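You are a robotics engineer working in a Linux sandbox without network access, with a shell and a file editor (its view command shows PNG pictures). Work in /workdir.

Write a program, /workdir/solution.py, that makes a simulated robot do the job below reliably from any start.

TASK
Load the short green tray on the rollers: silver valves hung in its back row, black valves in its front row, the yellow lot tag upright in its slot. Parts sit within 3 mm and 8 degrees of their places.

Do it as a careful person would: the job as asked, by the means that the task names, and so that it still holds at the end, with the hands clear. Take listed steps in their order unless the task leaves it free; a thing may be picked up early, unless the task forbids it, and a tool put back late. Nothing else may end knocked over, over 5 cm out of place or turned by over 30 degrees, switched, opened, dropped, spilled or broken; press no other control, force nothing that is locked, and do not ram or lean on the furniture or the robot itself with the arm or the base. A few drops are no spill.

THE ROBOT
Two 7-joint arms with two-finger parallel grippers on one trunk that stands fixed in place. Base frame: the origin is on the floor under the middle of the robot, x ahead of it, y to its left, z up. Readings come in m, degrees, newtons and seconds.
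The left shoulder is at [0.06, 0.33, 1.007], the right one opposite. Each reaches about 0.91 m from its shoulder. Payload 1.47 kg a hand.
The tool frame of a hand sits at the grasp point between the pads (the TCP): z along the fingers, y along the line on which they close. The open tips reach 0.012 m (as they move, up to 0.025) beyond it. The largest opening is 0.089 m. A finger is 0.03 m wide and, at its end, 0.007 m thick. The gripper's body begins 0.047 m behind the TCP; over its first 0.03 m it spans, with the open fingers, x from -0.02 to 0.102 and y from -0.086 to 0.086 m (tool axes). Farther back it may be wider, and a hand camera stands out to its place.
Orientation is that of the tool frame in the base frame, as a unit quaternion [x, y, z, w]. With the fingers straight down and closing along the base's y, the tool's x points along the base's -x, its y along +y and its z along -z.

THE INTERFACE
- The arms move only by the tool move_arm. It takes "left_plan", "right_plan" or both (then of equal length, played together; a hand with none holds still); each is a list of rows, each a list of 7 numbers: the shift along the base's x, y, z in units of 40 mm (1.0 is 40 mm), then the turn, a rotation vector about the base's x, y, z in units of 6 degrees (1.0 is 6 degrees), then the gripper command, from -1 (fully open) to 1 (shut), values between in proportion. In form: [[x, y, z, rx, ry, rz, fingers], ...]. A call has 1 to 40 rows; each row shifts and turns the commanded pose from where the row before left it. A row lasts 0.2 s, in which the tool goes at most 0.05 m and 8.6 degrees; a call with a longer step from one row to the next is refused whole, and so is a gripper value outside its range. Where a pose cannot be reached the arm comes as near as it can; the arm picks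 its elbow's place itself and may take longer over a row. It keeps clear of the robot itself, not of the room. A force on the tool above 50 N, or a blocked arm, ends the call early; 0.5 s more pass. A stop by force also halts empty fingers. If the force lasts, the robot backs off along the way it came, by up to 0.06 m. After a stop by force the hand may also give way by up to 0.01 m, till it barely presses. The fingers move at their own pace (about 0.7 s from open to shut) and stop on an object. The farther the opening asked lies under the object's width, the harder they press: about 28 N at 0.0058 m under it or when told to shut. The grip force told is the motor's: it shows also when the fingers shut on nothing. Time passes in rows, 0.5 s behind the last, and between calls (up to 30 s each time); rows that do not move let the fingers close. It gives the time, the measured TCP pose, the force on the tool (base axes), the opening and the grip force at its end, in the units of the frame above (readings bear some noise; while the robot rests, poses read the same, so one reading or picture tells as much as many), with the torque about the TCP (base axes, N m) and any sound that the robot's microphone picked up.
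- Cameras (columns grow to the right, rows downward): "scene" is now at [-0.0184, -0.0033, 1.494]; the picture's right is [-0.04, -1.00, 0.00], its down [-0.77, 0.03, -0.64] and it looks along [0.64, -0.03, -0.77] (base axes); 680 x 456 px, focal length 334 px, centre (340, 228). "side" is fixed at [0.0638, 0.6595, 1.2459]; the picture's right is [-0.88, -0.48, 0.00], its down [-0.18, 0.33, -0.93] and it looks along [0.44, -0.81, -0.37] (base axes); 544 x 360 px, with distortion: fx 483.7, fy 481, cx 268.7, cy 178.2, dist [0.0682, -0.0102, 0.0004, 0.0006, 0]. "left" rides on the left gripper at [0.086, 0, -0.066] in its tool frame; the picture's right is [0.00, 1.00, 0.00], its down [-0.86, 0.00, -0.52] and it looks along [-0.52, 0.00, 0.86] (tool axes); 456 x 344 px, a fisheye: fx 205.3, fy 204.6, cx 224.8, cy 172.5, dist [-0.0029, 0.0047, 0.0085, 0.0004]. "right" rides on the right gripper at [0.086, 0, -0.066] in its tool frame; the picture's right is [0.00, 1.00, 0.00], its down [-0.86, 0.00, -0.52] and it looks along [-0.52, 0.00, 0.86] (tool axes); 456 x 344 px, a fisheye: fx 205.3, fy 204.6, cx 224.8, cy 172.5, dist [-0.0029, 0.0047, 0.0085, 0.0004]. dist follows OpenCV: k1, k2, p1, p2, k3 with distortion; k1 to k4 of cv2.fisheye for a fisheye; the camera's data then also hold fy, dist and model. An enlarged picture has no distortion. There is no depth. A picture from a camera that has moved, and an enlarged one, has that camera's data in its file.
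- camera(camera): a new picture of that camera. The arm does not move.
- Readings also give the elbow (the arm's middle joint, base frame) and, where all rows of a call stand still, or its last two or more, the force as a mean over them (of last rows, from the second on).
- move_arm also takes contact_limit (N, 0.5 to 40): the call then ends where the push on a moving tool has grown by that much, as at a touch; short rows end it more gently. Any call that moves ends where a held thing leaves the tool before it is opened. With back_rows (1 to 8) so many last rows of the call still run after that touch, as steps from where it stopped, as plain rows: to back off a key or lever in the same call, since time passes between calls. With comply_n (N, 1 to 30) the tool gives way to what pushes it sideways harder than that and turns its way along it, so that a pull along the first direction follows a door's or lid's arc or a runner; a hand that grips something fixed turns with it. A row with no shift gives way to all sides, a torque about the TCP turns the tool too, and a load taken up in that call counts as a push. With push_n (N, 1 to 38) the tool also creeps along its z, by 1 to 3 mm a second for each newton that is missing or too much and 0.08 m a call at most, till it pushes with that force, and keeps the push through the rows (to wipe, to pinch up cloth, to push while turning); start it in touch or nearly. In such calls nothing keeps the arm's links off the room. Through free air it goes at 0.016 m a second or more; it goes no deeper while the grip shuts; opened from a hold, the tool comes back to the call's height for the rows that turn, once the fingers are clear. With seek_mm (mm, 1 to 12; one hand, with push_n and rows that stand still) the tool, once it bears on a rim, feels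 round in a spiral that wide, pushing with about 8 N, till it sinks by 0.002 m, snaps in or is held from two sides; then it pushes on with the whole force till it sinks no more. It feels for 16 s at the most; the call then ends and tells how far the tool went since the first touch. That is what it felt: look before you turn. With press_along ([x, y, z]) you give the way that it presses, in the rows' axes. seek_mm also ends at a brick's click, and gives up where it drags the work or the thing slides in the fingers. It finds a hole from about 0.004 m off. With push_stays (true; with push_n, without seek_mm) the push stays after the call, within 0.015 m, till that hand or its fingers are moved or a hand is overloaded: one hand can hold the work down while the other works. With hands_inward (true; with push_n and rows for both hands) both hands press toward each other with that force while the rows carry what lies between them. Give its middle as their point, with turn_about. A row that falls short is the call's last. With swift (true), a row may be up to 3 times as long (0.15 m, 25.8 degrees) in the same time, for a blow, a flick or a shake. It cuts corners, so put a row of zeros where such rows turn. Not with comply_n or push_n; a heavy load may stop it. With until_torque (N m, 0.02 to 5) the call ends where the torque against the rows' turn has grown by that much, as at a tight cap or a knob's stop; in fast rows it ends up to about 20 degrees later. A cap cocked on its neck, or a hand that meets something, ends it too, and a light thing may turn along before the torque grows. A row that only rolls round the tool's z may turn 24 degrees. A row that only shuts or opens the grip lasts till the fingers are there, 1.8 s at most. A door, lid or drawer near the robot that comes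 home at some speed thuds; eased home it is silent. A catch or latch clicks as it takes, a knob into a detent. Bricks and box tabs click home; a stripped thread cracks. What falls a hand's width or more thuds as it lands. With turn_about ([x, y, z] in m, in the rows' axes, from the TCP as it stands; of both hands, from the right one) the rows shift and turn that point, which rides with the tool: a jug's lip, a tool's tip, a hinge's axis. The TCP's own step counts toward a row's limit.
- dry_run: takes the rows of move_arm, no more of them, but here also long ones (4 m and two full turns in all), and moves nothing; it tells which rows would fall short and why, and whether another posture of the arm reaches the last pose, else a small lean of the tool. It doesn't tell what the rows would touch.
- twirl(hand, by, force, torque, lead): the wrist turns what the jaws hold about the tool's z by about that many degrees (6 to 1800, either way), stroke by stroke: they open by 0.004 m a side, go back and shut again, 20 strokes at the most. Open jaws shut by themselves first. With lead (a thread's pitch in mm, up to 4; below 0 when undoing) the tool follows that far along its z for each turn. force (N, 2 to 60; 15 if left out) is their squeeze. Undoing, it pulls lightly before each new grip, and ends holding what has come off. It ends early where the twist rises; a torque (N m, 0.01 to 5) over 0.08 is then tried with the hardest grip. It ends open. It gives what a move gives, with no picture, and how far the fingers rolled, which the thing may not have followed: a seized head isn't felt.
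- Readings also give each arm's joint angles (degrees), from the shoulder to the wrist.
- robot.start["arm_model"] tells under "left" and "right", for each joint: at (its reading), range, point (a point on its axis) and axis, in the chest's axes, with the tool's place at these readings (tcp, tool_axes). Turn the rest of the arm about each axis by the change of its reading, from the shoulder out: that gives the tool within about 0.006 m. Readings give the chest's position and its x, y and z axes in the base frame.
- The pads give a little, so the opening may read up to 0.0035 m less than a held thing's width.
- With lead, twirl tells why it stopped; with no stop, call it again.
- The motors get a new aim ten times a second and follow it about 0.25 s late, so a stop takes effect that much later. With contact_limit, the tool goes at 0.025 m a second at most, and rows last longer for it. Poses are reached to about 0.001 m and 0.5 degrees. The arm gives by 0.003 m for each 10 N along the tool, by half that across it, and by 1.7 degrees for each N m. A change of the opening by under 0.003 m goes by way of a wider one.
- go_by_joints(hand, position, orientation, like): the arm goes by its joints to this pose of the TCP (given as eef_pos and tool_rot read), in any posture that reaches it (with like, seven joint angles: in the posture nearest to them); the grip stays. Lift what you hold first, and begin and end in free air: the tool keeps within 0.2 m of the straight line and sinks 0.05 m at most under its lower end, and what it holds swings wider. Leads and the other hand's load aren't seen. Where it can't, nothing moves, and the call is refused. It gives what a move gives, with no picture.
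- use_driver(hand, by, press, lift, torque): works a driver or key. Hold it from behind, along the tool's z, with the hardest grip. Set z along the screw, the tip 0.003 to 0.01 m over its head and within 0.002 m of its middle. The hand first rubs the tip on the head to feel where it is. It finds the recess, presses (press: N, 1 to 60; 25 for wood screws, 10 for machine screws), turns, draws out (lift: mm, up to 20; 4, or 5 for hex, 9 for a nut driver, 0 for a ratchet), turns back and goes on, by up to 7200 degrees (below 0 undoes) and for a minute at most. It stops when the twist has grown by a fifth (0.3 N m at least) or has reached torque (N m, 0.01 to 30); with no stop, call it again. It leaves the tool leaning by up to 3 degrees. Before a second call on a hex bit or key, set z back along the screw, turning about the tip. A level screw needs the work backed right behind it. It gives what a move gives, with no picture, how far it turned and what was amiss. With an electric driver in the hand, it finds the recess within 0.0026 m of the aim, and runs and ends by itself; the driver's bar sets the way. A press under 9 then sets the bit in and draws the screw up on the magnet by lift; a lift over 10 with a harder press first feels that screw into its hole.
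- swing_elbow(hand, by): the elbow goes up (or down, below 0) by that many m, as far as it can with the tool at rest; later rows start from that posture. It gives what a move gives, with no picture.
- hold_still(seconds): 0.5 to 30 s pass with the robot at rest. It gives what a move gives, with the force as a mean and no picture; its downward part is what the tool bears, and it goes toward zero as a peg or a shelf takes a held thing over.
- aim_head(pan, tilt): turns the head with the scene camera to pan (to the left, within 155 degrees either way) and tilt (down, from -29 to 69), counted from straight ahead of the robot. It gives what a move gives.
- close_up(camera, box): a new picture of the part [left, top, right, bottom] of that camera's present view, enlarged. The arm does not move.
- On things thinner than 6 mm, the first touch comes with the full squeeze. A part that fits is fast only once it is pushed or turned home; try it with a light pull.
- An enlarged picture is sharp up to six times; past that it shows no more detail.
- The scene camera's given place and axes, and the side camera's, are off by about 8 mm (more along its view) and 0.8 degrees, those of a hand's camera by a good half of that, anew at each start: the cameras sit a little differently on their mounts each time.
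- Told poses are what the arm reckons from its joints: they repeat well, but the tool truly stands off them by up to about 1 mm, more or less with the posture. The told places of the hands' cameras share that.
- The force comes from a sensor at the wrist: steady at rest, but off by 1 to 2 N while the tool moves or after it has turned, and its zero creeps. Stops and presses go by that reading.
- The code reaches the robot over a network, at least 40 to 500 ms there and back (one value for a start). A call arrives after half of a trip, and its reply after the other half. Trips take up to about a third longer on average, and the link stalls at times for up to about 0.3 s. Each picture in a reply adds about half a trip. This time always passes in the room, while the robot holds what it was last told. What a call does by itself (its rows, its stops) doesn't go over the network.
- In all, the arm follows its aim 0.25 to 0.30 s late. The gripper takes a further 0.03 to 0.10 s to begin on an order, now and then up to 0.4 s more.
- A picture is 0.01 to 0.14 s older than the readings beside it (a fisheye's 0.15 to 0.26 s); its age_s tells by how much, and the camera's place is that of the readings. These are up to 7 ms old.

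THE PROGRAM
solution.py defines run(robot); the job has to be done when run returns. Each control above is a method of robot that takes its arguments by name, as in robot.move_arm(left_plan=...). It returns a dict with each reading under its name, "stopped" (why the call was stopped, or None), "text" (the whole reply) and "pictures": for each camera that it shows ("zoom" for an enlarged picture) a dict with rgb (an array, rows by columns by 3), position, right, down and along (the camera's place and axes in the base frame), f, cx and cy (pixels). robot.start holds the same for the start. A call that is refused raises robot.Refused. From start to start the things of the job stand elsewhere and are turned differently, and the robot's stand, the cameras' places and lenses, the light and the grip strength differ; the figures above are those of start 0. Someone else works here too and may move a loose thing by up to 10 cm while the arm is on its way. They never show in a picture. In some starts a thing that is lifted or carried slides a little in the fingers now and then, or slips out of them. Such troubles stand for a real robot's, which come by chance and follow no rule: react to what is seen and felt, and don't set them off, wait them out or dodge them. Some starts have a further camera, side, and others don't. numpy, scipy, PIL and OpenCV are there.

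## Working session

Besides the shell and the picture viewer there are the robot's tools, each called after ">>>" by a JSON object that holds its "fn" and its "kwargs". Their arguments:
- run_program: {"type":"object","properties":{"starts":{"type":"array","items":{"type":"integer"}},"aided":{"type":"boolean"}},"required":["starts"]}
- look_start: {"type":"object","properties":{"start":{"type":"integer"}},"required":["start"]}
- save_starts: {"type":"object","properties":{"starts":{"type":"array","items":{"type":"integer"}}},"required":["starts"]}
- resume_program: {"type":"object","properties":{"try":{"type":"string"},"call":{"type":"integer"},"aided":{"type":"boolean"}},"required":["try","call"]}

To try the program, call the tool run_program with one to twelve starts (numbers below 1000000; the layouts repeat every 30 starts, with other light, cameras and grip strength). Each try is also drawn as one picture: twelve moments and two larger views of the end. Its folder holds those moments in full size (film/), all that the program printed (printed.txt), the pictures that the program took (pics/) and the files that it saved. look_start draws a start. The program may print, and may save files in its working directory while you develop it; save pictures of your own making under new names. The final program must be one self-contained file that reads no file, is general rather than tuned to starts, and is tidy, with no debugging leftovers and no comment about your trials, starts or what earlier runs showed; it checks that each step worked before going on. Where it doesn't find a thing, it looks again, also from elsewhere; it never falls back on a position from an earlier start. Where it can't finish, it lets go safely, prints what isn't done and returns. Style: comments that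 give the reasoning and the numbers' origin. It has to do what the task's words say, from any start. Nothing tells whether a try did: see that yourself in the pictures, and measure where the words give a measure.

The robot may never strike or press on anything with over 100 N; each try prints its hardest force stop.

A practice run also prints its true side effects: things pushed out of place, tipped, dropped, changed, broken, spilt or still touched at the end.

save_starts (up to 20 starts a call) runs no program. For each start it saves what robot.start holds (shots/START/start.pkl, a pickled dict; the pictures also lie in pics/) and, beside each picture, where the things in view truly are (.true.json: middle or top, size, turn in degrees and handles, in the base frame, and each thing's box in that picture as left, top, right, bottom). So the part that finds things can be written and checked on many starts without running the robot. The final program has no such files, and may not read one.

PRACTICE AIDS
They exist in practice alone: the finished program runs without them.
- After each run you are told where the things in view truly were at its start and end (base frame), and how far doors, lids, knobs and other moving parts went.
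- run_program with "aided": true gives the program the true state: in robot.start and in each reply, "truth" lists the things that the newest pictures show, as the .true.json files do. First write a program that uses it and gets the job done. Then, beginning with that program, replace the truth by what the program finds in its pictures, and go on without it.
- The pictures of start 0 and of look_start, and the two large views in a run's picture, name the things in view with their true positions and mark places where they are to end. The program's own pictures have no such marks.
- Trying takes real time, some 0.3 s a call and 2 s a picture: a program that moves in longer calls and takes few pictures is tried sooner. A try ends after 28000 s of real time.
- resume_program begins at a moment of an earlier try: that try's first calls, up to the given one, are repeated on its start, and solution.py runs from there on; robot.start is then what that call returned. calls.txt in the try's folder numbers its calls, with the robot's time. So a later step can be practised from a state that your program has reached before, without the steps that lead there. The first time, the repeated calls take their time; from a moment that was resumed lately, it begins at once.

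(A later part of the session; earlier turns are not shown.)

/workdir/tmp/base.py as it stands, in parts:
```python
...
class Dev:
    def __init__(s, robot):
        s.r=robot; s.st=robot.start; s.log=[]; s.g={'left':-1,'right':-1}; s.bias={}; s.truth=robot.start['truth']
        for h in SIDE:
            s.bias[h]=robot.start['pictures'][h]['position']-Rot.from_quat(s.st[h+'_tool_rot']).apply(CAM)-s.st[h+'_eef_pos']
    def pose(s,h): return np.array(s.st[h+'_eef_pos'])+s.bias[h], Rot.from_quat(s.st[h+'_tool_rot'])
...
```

View /workdir/tmp/a.png

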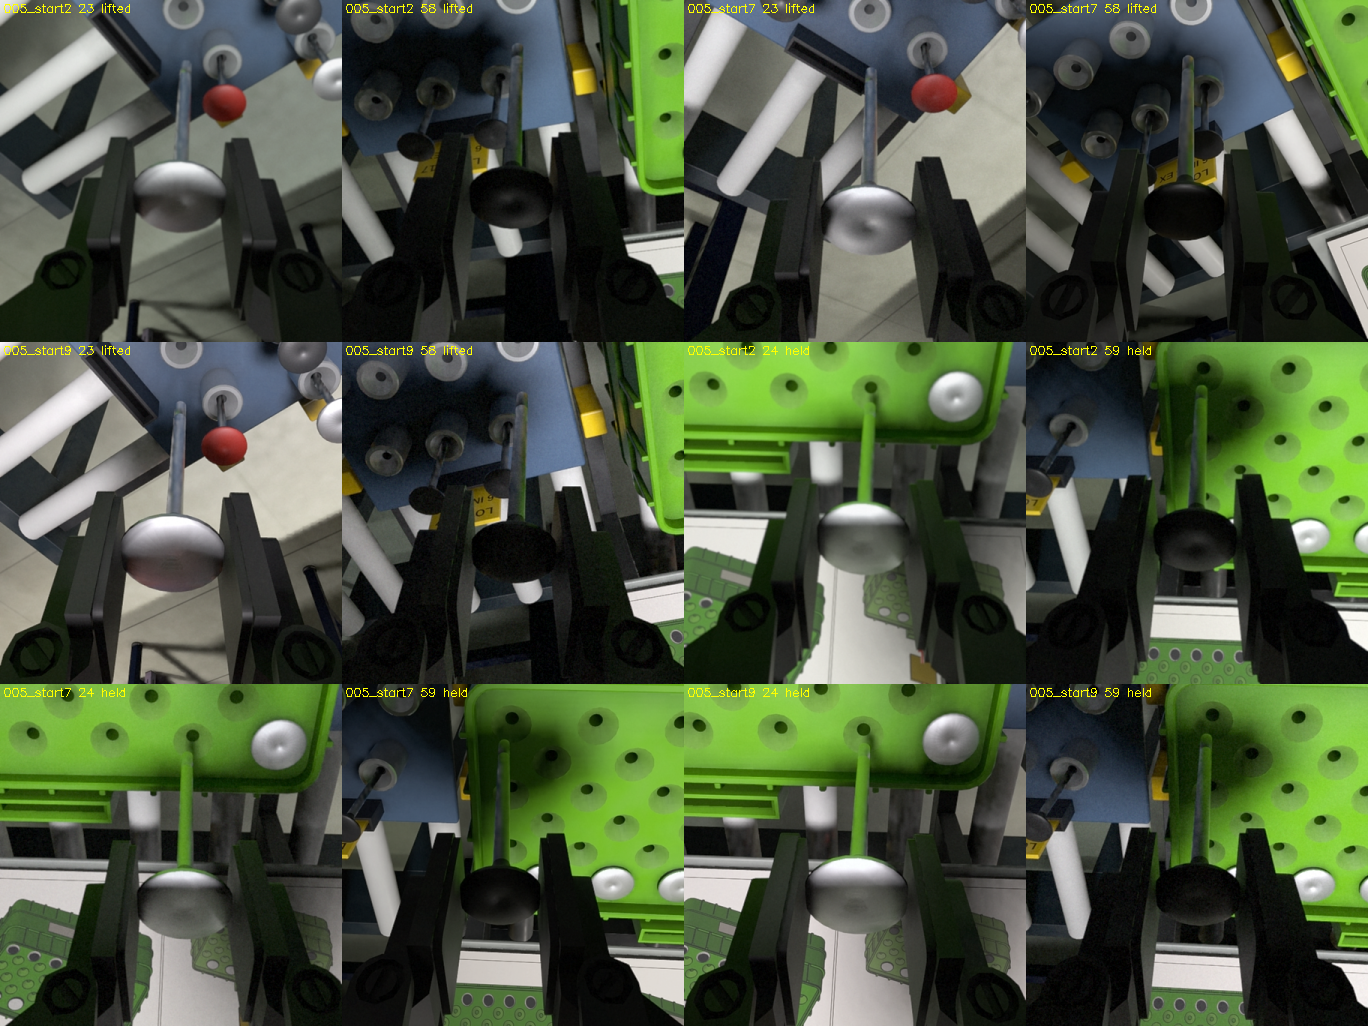

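View /workdir/tmp/b.png

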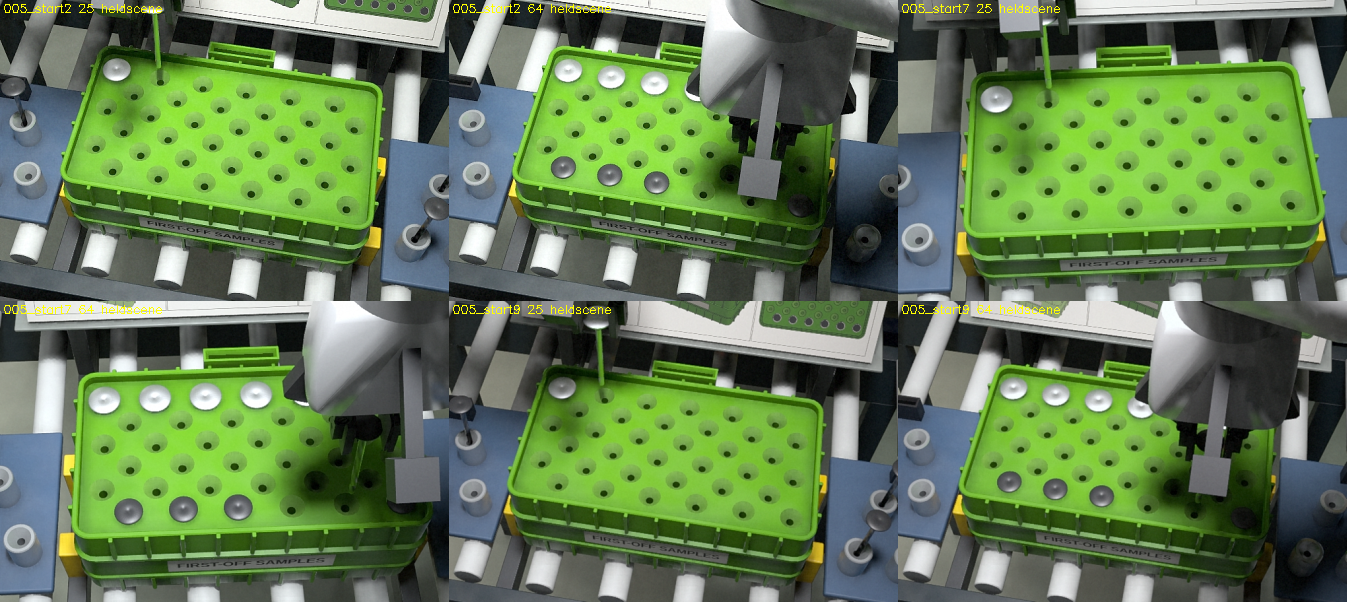

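```bash
mkdir -p /workdir/src; cd /workdir/src; cat > p1_geometry.py <<'EOF'
from dataclasses import dataclass

import cv2
import numpy as np
from scipy import ndimage
from scipy.optimize import least_squares
from scipy.spatial import cKDTree
from scipy.spatial.transform import Rotation

UP = np.array([0.0, 0.0, 1.0])

# ---- The robot (from its description) ----
SIDE = {"left": 1, "right": -1}
FINGERS_DOWN = Rotation.from_quat([0, 1, 0, 0])
CAMERA_IN_TOOL = np.array([0.0864, 0.0, -0.0655])

# ---- The parts (sizes measured by triangulation in the hand cameras' pictures) ----
# The tray's frame: origin amid the countersinks on the deck, x toward the tag's slot.
ROW_PITCH, HOLE_PITCH = 0.0232, 0.0468
HOLES = np.array([[(row - 2.5) * ROW_PITCH, (k - 2.75 + row % 2 / 2) * HOLE_PITCH, 0.0]
                  for row in range(6) for k in range(6)])
THROAT_DEPTH = 0.008                      # a countersink narrows to its dark bore this far down
DECK_HALF = np.array([0.081, 0.149])      # inside the rim


class View:
    """A picture and its camera, corrected by the error of its mount (shift, turn)."""

    def __init__(self, picture, mount=np.zeros(6)):
        told = Rotation.from_matrix(np.column_stack([picture[k] for k in ("right", "down", "along")]))
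        self.picture = picture
        self.origin = picture["position"] + told.apply(mount[:3])
        self.axes = (told * Rotation.from_rotvec(mount[3:])).as_matrix()

    def project(self, points):
        """Column and row of base points; the given centre counts from a pixel's edge."""
        p = self.picture
        local = (np.asarray(points) - self.origin) @ self.axes
        if p.get("model") == "fisheye":
            radius = np.hypot(local[..., 0], local[..., 1]) + 1e-12
            angle = np.arctan2(radius, local[..., 2])
            scale = angle * np.polyval([*p["dist"][::-1], 1], angle ** 2) / radius
        else:
            scale = 1 / np.maximum(local[..., 2], 1e-6)
        focal = np.array([p["f"], p.get("fy", p["f"])])
        return local[..., :2] * scale[..., None] * focal + [p["cx"] - 0.5, p["cy"] - 0.5]

    def sees(self, points, margin=3):
        """Inside the frame, and within the 60 degrees that a fisheye's lit circle spans."""
        pixels = self.project(points)
        size = np.array(self.picture["rgb"].shape[1::-1])
        rays = np.asarray(points) - self.origin
        ahead = rays @ self.axes[:, 2] > 0.5 * np.linalg.norm(rays, axis=-1)
        return ahead & np.all((pixels > margin) & (pixels < size - 1 - margin), axis=-1)

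    def slant(self, points):
        """Degrees between the vertical and the sight line to each point."""
        rays = np.asarray(points) - self.origin
        return np.degrees(np.arctan2(np.hypot(rays[..., 0], rays[..., 1]), -rays[..., 2]))

    def plan(self, grid):
        """The picture laid onto a level grid of points: a true-to-scale plan of that plane."""
        pixels = np.clip(self.project(grid), -1e4, 1e4).astype(np.float32)
        return cv2.remap(self.picture["rgb"].astype(np.float32), pixels[..., 0], pixels[..., 1],
                         cv2.INTER_LINEAR, borderMode=cv2.BORDER_REPLICATE)

    def onto_level(self, pixels, height):
        """Where the sight lines of a distortion-free picture's pixels meet a level plane."""
        p = self.picture
        flat = (np.asarray(pixels, float) + 0.5 - [p["cx"], p["cy"]]) / p["f"]
        rays = np.concatenate([flat, np.ones_like(flat[..., :1])], axis=-1) @ self.axes.T
        return self.origin + rays * (height - self.origin[2]) / np.minimum(rays[..., 2:], -1e-3)


@dataclass
class Tray:
    centre: np.ndarray
    yaw: float      # degrees

    def at(self, points):
        return self.centre + turn(self.yaw).apply(points)

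    def local(self, points):
        return turn(-self.yaw).apply(np.asarray(points) - self.centre)

    def throats(self):
        return self.at(HOLES) - THROAT_DEPTH * UP


def turn(yaw):
    return Rotation.from_euler("z", yaw, degrees=True)


def unit(vectors):
    return vectors / (np.linalg.norm(vectors, axis=-1, keepdims=True) + 1e-12)


def level_grid(centre, half_x, half_y, step):
    """Points of a level rectangle; rows run along the base's x, columns along its y."""
    xs, ys = (np.arange(-round(h / step), round(h / step) + 1) * step for h in (half_x, half_y))
    x, y = np.meshgrid(xs, ys, indexing="ij")
    return np.asarray(centre) + np.stack([x, y, np.zeros_like(x)], axis=-1)


def blur(image, sigma):
    return cv2.GaussianBlur(image, (0, 0), sigma)


def peaks(score, least, apart):
    """Index arrays of the local maxima above `least`."""
    return np.nonzero((score == ndimage.maximum_filter(score, apart)) & (score > least))


# Colours are ratios, so that they hold in shade; the added 10 grey levels drown the grain in black.
def greenness(rgb):
    r, g, b = np.moveaxis(rgb, -1, 0)
    return np.minimum(2 * (g - r), g - b) / (g + 10)


def yellowness(rgb):
    r, g, b = np.moveaxis(rgb, -1, 0)
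    return np.where(r > 0.95 * g, (np.minimum(r, g) - b) / (r + 10), 0)


def redness(rgb):
    r, g, b = np.moveaxis(rgb, -1, 0)
    return (r - np.maximum(g, b)) / (r + 10)


def edge_field(rgb, sigma, faint=0.012):
    """The edges' normals as complex numbers of twice their angle, so that a dark-to-light
    and a light-to-dark edge count alike. The length is near 1 for every edge steeper than
    `faint` (relative change for each pixel), which keeps glare from outvoting shade."""
    smooth = np.log(blur(rgb.astype(np.float32), sigma) + 12)
    along_rows, along_columns = np.gradient(smooth, axis=(0, 1))
    slope = along_columns + 1j * along_rows
    return (slope ** 2).mean(axis=-1) / ((np.abs(slope) ** 2).mean(axis=-1) + faint ** 2)


# ---- Finding the tray ----

def dark_spots(view, centre, half, step=0.0007):
    """The bores: dark dots of some 7 mm amid green, as points at the height of `centre`."""
    grid = level_grid(centre, half, half, step)
    plan = view.plan(grid)
    light = np.log(plan[..., 1] + 5)
    dip = blur(light, 0.004 / step) - blur(light, 0.0018 / step)
    usable = view.sees(grid, 6) & (greenness(blur(plan, 0.006 / step)) > 0.2)
    reach = round(0.0045 / step)
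    spots = []
    for i, j in zip(*peaks(dip, 0.07, round(0.012 / step))):
        window = np.s_[i - reach:i + reach + 1, j - reach:j + reach + 1]
        if not usable[i, j] or dip[window].size < (2 * reach + 1) ** 2:
            continue
        weight = np.clip(dip[window] - 0.5 * dip[i, j], 0, None)
        # A dot's dip ends within the window; that of a dark line runs on through its border.
        if weight[1:-1, 1:-1].sum() > 0.97 * weight.sum():
            spots.append(np.average(grid[window], axis=(0, 1), weights=weight))
    return np.reshape(spots, (-1, 3))


def fit_lattice(spots, guess):
    """Fit centre, yaw and scale of the hole pattern (x + iy) to the spots near a guess of them."""
    pattern = HOLES[:, 0] + 1j * HOLES[:, 1]
    centre, factor = guess
    for gate in (0.006, 0.003, 0.002):
        misses = np.abs((centre + factor * pattern)[:, None] - spots)
        matched = misses.min(axis=1) < gate
        if matched.sum() < 4:
            return None
        terms = np.column_stack([np.ones(matched.sum()), pattern[matched]])
        centre, factor = np.linalg.lstsq(terms, spots[misses.argmin(axis=1)[matched]], rcond=None)[0]
    return centre, factor, matched


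def find_tray(view, around, half=0.25):
    """Search a picture for the tray's 6 x 6 staggered holes, near a point and about its height.

    Returns the tray and the number of holes that were seen, or None."""
    spots = dark_spots(view, around - THROAT_DEPTH * UP, half)
    if len(spots) < 8:
        return None
    flat = spots[:, 0] + 1j * spots[:, 1]
    # Each hole's nearest neighbours lie along the diagonals: they give the scale, and the yaw
    # up to a quarter turn. The tray lies along the rollers, across the robot's front.
    steps = (flat[cKDTree(spots).query(spots, 3)[1][:, 1:]] - flat[:, None]).ravel()
    steps = steps[np.abs(np.abs(steps) / np.median(np.abs(steps)) - 1) < 0.1]
    if len(steps) < 8:
        return None
    scale = np.mean(np.abs(steps)) / np.hypot(ROW_PITCH, HOLE_PITCH / 2)
    factor = scale * np.exp(1j * np.angle(-np.sum(steps ** 4)) / 4)
    pattern = factor * (HOLES[:, 0] + 1j * HOLES[:, 1])
    centres = (flat[:, None] - pattern).ravel()
    places = centres[:, None] + pattern
    misses = cKDTree(spots[:, :2]).query(np.stack([places.real, places.imag], axis=-1))[0]
    votes = np.clip(1.3 - misses / 0.006, 0, 1).sum(axis=1)
    # The pattern repeats, and holes may be hidden or filled: of the placings with many votes
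    # take the one whose deck is green all along its border.
    best, best_score = None, -np.inf
    for k in np.argsort(-votes)[:120]:
        fit = fit_lattice(flat, (centres[k], factor))
        if fit is None:
            continue
        centre, fitted, matched = fit
        seen_at = np.array([centre.real, centre.imag, spots[0, 2]])
        middle = view.origin + (seen_at - view.origin) / abs(fitted) + THROAT_DEPTH * UP
        tray = Tray(middle, np.degrees(np.angle(fitted)))
        score = matched.sum() - 30 * off_deck_share(view, tray)
        if score > best_score:
            best, best_score = (tray, int(matched.sum())), score
    return best


def off_deck_share(view, tray):
    """The share of the deck's supposed border that is lit but not green."""
    along = np.linspace(-1, 1, 15)
    square = [(a, s, 0) for a in along for s in (-1, 1)] + [(s, a, 0) for a in along for s in (-1, 1)]
    border = tray.at(np.array(square) * [*(DECK_HALF - 0.004), 0])
    colours = view.plan(border[None])[0]
    return np.mean(view.sees(border) & (greenness(colours) < 0.2) & (colours.max(axis=-1) > 25))


def green_boxes(picture):
    """Boxes round the larger green patches of a picture, the most vivid first."""
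    rgb = blur(picture["rgb"].astype(np.float32), 1.5)
    labels, _ = ndimage.label(ndimage.binary_opening(greenness(rgb) > 0.35, iterations=2))
    found = []
    for n, (rows, columns) in enumerate(ndimage.find_objects(labels), 1):
        patch = labels == n
        if patch.sum() > 500:
            pad = 0.15 * (columns.stop - columns.start)
            box = [columns.start - pad, rows.start - pad, columns.stop + pad, rows.stop + pad]
            found.append((rgb[patch, 1].sum(), box))
    return [box for _, box in sorted(found, reverse=True)]


def hole_sightings(view, tray, gate=0.003):
    """Indices and pixels of the bores seen steeply enough that their countersink hides no part."""
    throats = tray.throats()
    spots = dark_spots(view, tray.centre - THROAT_DEPTH * UP, 0.17)
    if not len(spots):
        return np.zeros(0, int), np.zeros((0, 2))
    misses, nearest = cKDTree(spots).query(throats)
    indices = np.nonzero((misses < gate) & (view.slant(throats) < 38))[0]
    return indices, view.project(spots[nearest[indices]])


def calibrate(sightings, tray):
    """Fit the level tray and each hand camera's mount to all (hand, picture, indices, pixels).

    Returns the tray, the mounts and the median miss in pixels."""
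    def unpack(x):
        mounts = {hand: x[4 + 6 * k:10 + 6 * k] for k, hand in enumerate(SIDE)}
        return Tray(x[:3], np.degrees(x[3])), mounts

    def misses(x):
        guess, mounts = unpack(x)
        throats = guess.throats()
        seen = [(View(picture, mounts[hand]).project(throats[indices]) - pixels).ravel()
                for hand, picture, indices, pixels in sightings]
        # The mounts are said to be good to about 4 mm and 0.5 degrees (0.009 rad).
        return np.concatenate([*seen, 0.5 * x[4:] / np.tile([0.004] * 3 + [0.009] * 3, 2)])

    start = np.concatenate([tray.centre, [np.radians(tray.yaw)], np.zeros(12)])
    fit = least_squares(misses, start, loss="soft_l1", f_scale=0.4, x_scale=1e-3)
    return *unpack(fit.x), np.median(np.abs(fit.fun))
EOF
cd ../tmp; cat > t5.py <<'EOF'
import sys,glob,pickle,time; sys.path.insert(0,'../src')
from p1_geometry import *
np.set_printoptions(precision=1,suppress=True,linewidth=170)
M={}
for d in sorted(glob.glob('../runs/00[45]_*')):
    L=pickle.load(open(d+'/log.pkl','rb')); c=L[0]['c']; S=[]; t0=time.time()
    print(d,[np.round(b).astype(int).tolist() for b in green_boxes(L[0]['pic'])][:2],L[1]['box'][:2])
    v=View(L[1]['pic']); r=find_tray(v,v.onto_level([340,228],0.82),0.3); tray=r[0]
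    print('  scene',(tray.centre-c)*1000,round(tray.yaw,1),r[1],round(time.time()-t0,1))
    o=[]
    for l in L:
        if l['tag']=='cal':
            v=View(l['pic']); r=find_tray(v,tray.centre)
            if r is None: print('none'); continue
            i,px=hole_sightings(v,r[0]); S.append((l['cam'],l['pic'],i,px)); o.append((r[1],len(i),int(1000*np.linalg.norm(r[0].centre-c))))
    tray,mounts,miss=calibrate(S,tray); M[d]=(tray,mounts)
    print('  ',o); print('  ',(tray.centre-c)*1000,round(tray.yaw,2),[ (m[:3]*1000,np.degrees(m[3:])) for m in mounts.values()],round(miss,2),round(time.time()-t0,1))
    for h in SIDE:
        t2,m2,_=calibrate([s for s in S if s[0]==h],tray); print('     ',h,(t2.centre-c)*1000,m2[h][:3]*1000,np.degrees(m2[h][3:]))
pickle.dump(M,open('cal.pkl','wb'))
EOF
python3 t5.py | sed 's/array//g'
```

```text
../runs/004_start0 [[277, 161, 450, 289], [518, 110, 701, 284]] [np.float64(275.31900638682384), np.float64(156.02011514985142)]
  scene [ 0.   9.  -2.7] 0.9 36 0.9
   [(36, 30, 2), (36, 34, 3), (18, 18, 3), (29, 24, 3), (36, 29, 2), (36, 33, 3), (19, 19, 3), (26, 22, 2)]
   [-0.7 -0.4 -1.2] -0.2 [(([-2.5,  1.5,  0.5]), ([ 0.8, -0.2,  0.1])), (([-0.1, -2.3, -0.8]), ([ 0.2, -0.2, -0.1]))] 0.18 4.4
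      left [-0.3 -0.6 -1.5] [-3.2  0.7  0.4] [ 0.5 -0.   0.1]
      right [-1.3 -0.2 -1.2] [-1.  -2.4 -0.8] [ 0.2  0.1 -0.2]
../runs/005_start1 [[257, 153, 415, 278], [436, 55, 712, 240]] [np.float64(241.91519471155232), np.float64(146.890699143456)]
  scene [  3.5 -11.8 -10.6] -0.8 36 1.0
   [(36, 30, 9), (35, 32, 10), (19, 19, 10), (31, 28, 9), (36, 29, 9), (35, 32, 9), (18, 18, 10), (25, 25, 10)]
   [ 0.2  0.2 -1.4] 0.08 [(([ 4.7,  0.5, -7.8]), ([-0.2,  0.1, -0.1])), (([-7.8,  4.1, -4.8]), ([-0.2,  0.6,  0.1]))] 0.19 4.5
      left [-0.2  0.8 -0.9] [ 5.1  1.9 -7.8] [ 0.2  0.1 -0. ]
      right [ 0.6 -0.3 -1.4] [-6.7  5.  -4.7] [-0.1  0.3  0. ]
../runs/005_start11 [[270, 166, 363, 270], [438, 56, 712, 238]] [np.float64(249.37754972627044), np.float64(149.20249910514698)]
  scene [  5.8 137.3  -4.9] -0.0 18 0.7
   [(29, 29, 6), (27, 29, 6), (18, 18, 5), (24, 25, 5), (33, 31, 6), (30, 31, 6), (27, 26, 6), (22, 24, 5)]
   [ 0.2  1.1 -2.7] 0.58 [(([ 2.7,  0.7, -0.9]), ([-0. ,  0.9, -0. ])), (([ 1.8, -3. , -4. ]), ([-0.3,  0.2, -0.4]))] 0.21 4.2
      left [-0.3  0.9 -3.7] [ 3.  -0.9 -0.6] [-0.3  0.7  0.1]
      right [ 0.8  0.4 -1.4] [ 2.1 -0.8 -4.6] [-0.   0.2 -0.8]
../runs/005_start2 [[259, 154, 430, 284], [540, 144, 698, 343]] [np.float64(255.10905722620095), np.float64(159.04700506013114)]
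  scene [12.5  0.9  8.9] -0.4 36 0.8
   [(36, 32, 8), (36, 35, 9), (19, 19, 10), (30, 28, 9), (35, 30, 6), (36, 33, 6), (17, 17, 6), (29, 24, 6)]
   [-1.1  0.5 -0.3] 0.25 [(([-2.3,  3.3, -7.6]), ([ 0.4, -0.1, -0.6])), (([1.2, 2.9, 2.6]), ([-0.4, -0.1,  0.4]))] 0.21 3.9
      left [-1.6  0.7  0.1] [-2.4  3.9 -7.8] [ 0.5 -0.2 -0.2]
      right [-1.   0.3 -0.5] [1.9 2.9 2.7] [-0.5 -0.2  0.2]
../runs/005_start3 [[277, 172, 372, 279], [453, 67, 710, 249]] [np.float64(254.4605523464358), np.float64(156.36618634539104)]
  scene [ -3.  130.4  -3.6] 0.1 18 0.6
   [(28, 27, 14), (32, 32, 15), (20, 20, 15), (26, 24, 13), (32, 28, 3), (27, 29, 3), (29, 27, 4), (22, 23, 2)]
   [-0.7  0.7 -2.1] 0.32 [(([ -2.7,   3.8, -10.6]), ([ 0.8, -0.5, -0.7])), (([ 2.7, -1.7, -0.6]), ([ 0.3,  0.1, -0.6]))] 0.21 4.2
      left [-1.3  0.4 -2.7] [ -2.4   2.3 -10.6] [ 0.6 -0.6 -0.5]
      right [ 0.2  0.8 -2. ] [ 3.6 -1.1 -0.4] [ 0.3 -0.  -0.6]
../runs/005_start7 [[260, 144, 450, 285], [536, 82, 699, 281]] [np.float64(256.4637129134621), np.float64(151.12284315318004)]
  scene [ -7.6 -15.8  12.6] -0.5 36 0.6
   [(36, 31, 6), (36, 34, 7), (19, 19, 7), (31, 26, 7), (36, 29, 4), (36, 34, 4), (18, 18, 5), (31, 25, 4)]
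   [-0.2  0.4 -1.5] -0.08 [(([-3.8, -3.6, -2.6]), ([ 0.1, -0.2, -0. ])), (([ 3.6, -2.9, -1.5]), ([-0.3,  0.2, -0.1]))] 0.18 3.8
      left [ 0.1  1.  -1.4] [-4.  -2.4 -2.3] [0.4 0.  0.1]
      right [-0.6 -0.4 -0.7] [ 3.5 -0.8 -1.5] [ 0.3  0.1 -0.3]
../runs/005_start9 [[263, 159, 429, 286], [541, 150, 698, 339]] [np.float64(258.6662191584424), np.float64(156.97854034151146)]
  scene [-0.9  5.3  5.7] -0.0 36 0.6
   [(36, 30, 3), (36, 33, 2), (18, 18, 4), (28, 23, 4), (36, 29, 3), (36, 33, 3), (17, 17, 4), (28, 23, 4)]
   [-0.3  0.1 -1.1] 0.09 [(([-0.2,  2. ,  4.8]), ([ 0.6,  0. , -0.6])), (([-0.5,  3.5,  4.9]), ([ 0.8,  0. , -0.7]))] 0.22 3.8
      left [-0.  -0.7 -1.8] [-0.4 -0.1  4.7] [ 0.  -0.1 -0.7]
      right [-0.5  1.1 -1.3] [-0.5  1.4  4.5] [ 0.3  0.2 -0.8]
```

```bash
cd /workdir/src; cat > p2_parts.py <<'EOF'


# ---- Finding the valves ----

HEAD_RADIUS = {"silver": 0.015, "black": 0.0125, "red": 0.014}
VALVE_LENGTH, STEM_RADIUS, HEAD_EDGE = 0.096, 0.00275, 0.002
CARRIER_HEAD_HEIGHT = 0.002     # a head in its carrier, over the tray's deck


def ring_score(field, radius):
    """For each pixel: how well edges run round a circle of that many pixels (1 at best)."""
    reach = int(radius + 4)
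    rows, columns = np.mgrid[-reach:reach + 1, -reach:reach + 1]
    offset = columns + 1j * rows
    ring = np.exp(-0.5 * ((np.abs(offset) - radius) / 0.7) ** 2)
    kernel = ring / ring.sum() * np.exp(2j * np.angle(offset))
    return sum(cv2.filter2D(part(field).astype(np.float32), -1, part(kernel).astype(np.float32))
               for part in (np.real, np.imag))


def survey_heads(views, grid):
    """Valve heads at the grid's height, as (kind, place), from overlapping pictures.

    A head lies at the same spot in the plans of all pictures. The sleeves' rings, which look
    much alike, stand lower and so shift from plan to plan: two pictures have to agree."""
    step = grid[0, 1, 1] - grid[0, 0, 1]
    plans = [view.plan(grid) for view in views]
    usable = [view.sees(grid, 15) & (view.slant(grid) < 48) for view in views]
    fields = [edge_field(plan, 1.0, 0.025) for plan in plans]
    scores = {}
    for kind, radius in HEAD_RADIUS.items():
        each = [ndimage.maximum_filter(ring_score(field, radius / step), 3) * valid
                for field, valid in zip(fields, usable)]
        scores[kind] = blur(np.sort(each, axis=0)[-2], 0.7)
    best = np.max(list(scores.values()), axis=0)
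    heads = []
    for i, j in zip(*peaks(best, 0.3, round(0.04 / step))):
        steepest = min((k for k in range(len(views)) if usable[k][i, j]),
                       key=lambda k: views[k].slant(grid[i, j]), default=None)
        if steepest is None:
            continue
        colour = blur(plans[steepest], 0.004 / step)[i, j]
        if redness(colour) > 0.35:
            kind = "red"
        else:
            kind = max(("silver", "black"), key=lambda name: scores[name][i, j])
        heads.append((kind, grid[i, j], best[i, j]))
    return heads


def outline_score(view, field, points, tangents):
    """For each point of a supposed outline: 1 where an edge runs along it, -1 where across."""
    pixels = view.project(points)
    run = view.project(points + 1e-4 * tangents) - pixels
    normal = 1j * (run[..., 0] + 1j * run[..., 1])
    seen = ndimage.map_coordinates(field, [pixels[..., 1], pixels[..., 0]], order=1)
    return (seen * np.exp(-2j * np.angle(normal))).real


def search(score, centre, spans, step):
    """The best point and its score within centre +- spans: on a grid, then on a finer one."""
    best = np.asarray(centre, float)
    spans = np.asarray(spans, float)
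    for _ in range(2):
        axes = [np.arange(-round(span / step), round(span / step) + 1) * step for span in spans]
        points = best + np.stack(np.meshgrid(*axes, indexing="ij"), axis=-1).reshape(-1, len(axes))
        scores = score(points)
        best, spans, step = points[scores.argmax()], np.minimum(spans, step), step / 4
    return best, scores.max()


def circle(count=48):
    """Unit radii and tangents of a level circle."""
    angles = np.arange(count) * 2 * np.pi / count
    radii = np.column_stack([np.cos(angles), np.sin(angles), np.zeros(count)])
    return radii, np.cross(UP, radii)


def head_score(view, field, tops, radius):
    """How well level heads with these top centres fit. The outline is the top's edge on the
    far side and the lower edge of the head's margin on the side toward the camera."""
    radii, tangents = circle()
    near = radii @ (view.origin - tops.mean(axis=0)) > 0
    outline = tops[:, None] + radius * radii - HEAD_EDGE * near[:, None] * UP
    return outline_score(view, field, outline, tangents).mean(axis=-1)


def locate_head(view, kind, guess, reach=0.012):
    """The top centre of an upright valve's head near a guess, and the fit's score."""
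    field = edge_field(view.picture["rgb"], 1.5)
    sight = (guess - view.origin) / (guess - view.origin)[2]
    axes = np.array([[1, 0, 0], [0, 1, 0], sight])

    def score(offsets):
        return head_score(view, field, guess + offsets @ axes, HEAD_RADIUS[kind])

    offset, _ = search(score, np.zeros(3), [reach, reach, 0], 0.0006)
    offset, fit = search(score, offset, [0.0006, 0.0006, 0.006], 0.0006)
    return guess + offset @ axes, fit


def held_valve(looks, kind, depth):
    """Head and tip of the valve in the fingers, in the tool's frame, and the stem's score.

    `looks` are (view, TCP, tool rotation) with the same grip: the valve stays put in them while
    the ground behind it changes, which matters as the polished stem mirrors the green deck.
    `depth` is how far beyond the TCP the head was taken."""
    looks = [(view, edge_field(view.picture["rgb"], 1.2), tcp, tool.as_matrix().T)
             for view, tcp, tool in looks]
    view, _, tcp, axes = looks[0]
    camera = axes @ (view.origin - tcp)

    def evidence(points, tangents):
        return np.mean([outline_score(view, field, tcp + points @ axes, tangents @ axes)
                        for view, field, tcp, axes in looks], axis=0)

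    # The head is centred by the pads; it may have slid down them, hardly up or sideways.
    def head_fit(tops):
        fit = np.mean([head_score(view, field, tcp + tops @ axes, HEAD_RADIUS[kind])
                       for view, field, tcp, axes in looks], axis=0)
        return fit - 0.05 * (tops[:, 0] / 0.003) ** 2 - 0.03 * np.abs(tops[:, 2] - depth) / 0.004

    head, head_fit_score = search(head_fit, [0, 0, depth + 0.005], [0.005, 0.002, 0.008], 0.0005)

    # One picture gives the stem's sideways lean by its two long edges, and its lean toward the
    # camera by where those edges end, the length being known.
    along = np.linspace(0.4, 1.15, 61)[:, None]
    arc = np.radians(np.linspace(-60, 60, 7))
    cap = np.column_stack([np.cos(arc), np.sin(arc), np.zeros(7)])

    def tip_of(lean):
        return head + VALVE_LENGTH * unit(np.column_stack([lean[:, :2], np.full(len(lean), VALVE_LENGTH)]))

    def flanks(lean, shift):
        axis = (tip_of(lean) - head)[:, None]
        middle = head + along * axis + shift[:, None, None] * [0, 1, 0]
        across = STEM_RADIUS * unit(np.cross(axis, middle - camera))
        return np.mean([evidence(middle + sign * across, axis) for sign in (-1, 1)], axis=0)

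    def line_fit(x):
        lean = np.column_stack([np.zeros(len(x)), x[:, 0]])
        return flanks(lean, x[:, 1])[:, along[:, 0] < 0.95].mean(axis=1)

    (lean_y, shift), stem_score = search(line_fit, [0, 0], [0.016, 0.001], 0.0004)

    def end_fit(x):
        lean = np.column_stack([x[:, 0], np.full(len(x), lean_y)])
        sides = flanks(lean, np.full(len(x), shift))
        inside, beyond = (along[:, 0] > 0.85) & (along[:, 0] <= 1), along[:, 0] > 1.02
        end = evidence(tip_of(lean)[:, None] + [0, shift, 0] + STEM_RADIUS * cap, np.cross(UP, cap))
        return (sides[:, inside].mean(axis=1) - sides[:, beyond].mean(axis=1) + end.mean(axis=1)
                - 0.15 * (x[:, 0] / 0.008) ** 2)

    (lean_x,), end_score = search(end_fit, [0], [0.014], 0.0004)
    tip = tip_of(np.array([[lean_x, lean_y]]))[0] + [0, shift, 0]
    return head, tip, (head_fit_score, stem_score, end_score)
EOF
cd ../tmp; cat > lib.py <<'EOF'
import sys,glob,pickle,time
for f in ('p1_geometry','p2_parts'): exec(open(f'/workdir/src/{f}.py').read())
np.set_printoptions(precision=1,suppress=True,linewidth=170)
def toolpose(l):
    R=Rotation.from_quat(l['st'][l['cam']+'_tool_rot']); return l['pic']['position']-R.apply(CAMERA_IN_TOOL),R
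EOF
cat > t6.py <<'EOF'
from lib import *
M=pickle.load(open('cal.pkl','rb'))
for d in M:
    L=pickle.load(open(d+'/log.pkl','rb')); tray,mounts=M[d]; t0=time.time()
    T=[t for l in L[:18] for t in l['truth'] if 'valve' in t['name'] and 'carr' not in t['name']]
    for tag in ('survey','surveyzoom'):
      for h,s in SIDE.items():
        V=[View(l['pic'],mounts[h]) for l in L if l['tag']==tag and l['cam']==h]
        H=survey_heads(V,level_grid(tray.at([0,s*0.3,CARRIER_HEAD_HEIGHT]),0.14,0.16,0.0008))
        o=[]
        for k,p,sc in H:
            t=min(T,key=lambda t:np.linalg.norm(t['centre'][:2]-p[:2])); e=np.linalg.norm(t['centre'][:2]-p[:2]-[0,0.0023])
            o.append(f"{k[0]}{'' if t['name'][0]==k[0] and e<0.006 else '!!'}{sc:.2f}")
        print(d[8:],tag,h,len(H),*o)
    E=[]
    for l in L:
        if l['tag']=='pre':
            p,sc=locate_head(View(l['pic'],mounts[l['cam']]),l['kind'],l['head']+[0.004,-0.003,0]); E.append(np.r_[(p-l['head'])*1000,sc*10])
    E=np.array(E); print('  pre L',E[[0,1,2]].mean(0),E[[6,7,8]].mean(0),'R',E[[3,4,5]].mean(0),E[[9,10,11]].mean(0),'min',E[:,3].min().round(1), round(time.time()-t0))
EOF
python3 t6.py
```

```text
Traceback (most recent call last):
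  File "/workdir/tmp/t6.py", line 2, in <module>
    M=pickle.load(open('cal.pkl','rb'))
ModuleNotFoundError: No module named 'p1_geometry'
```

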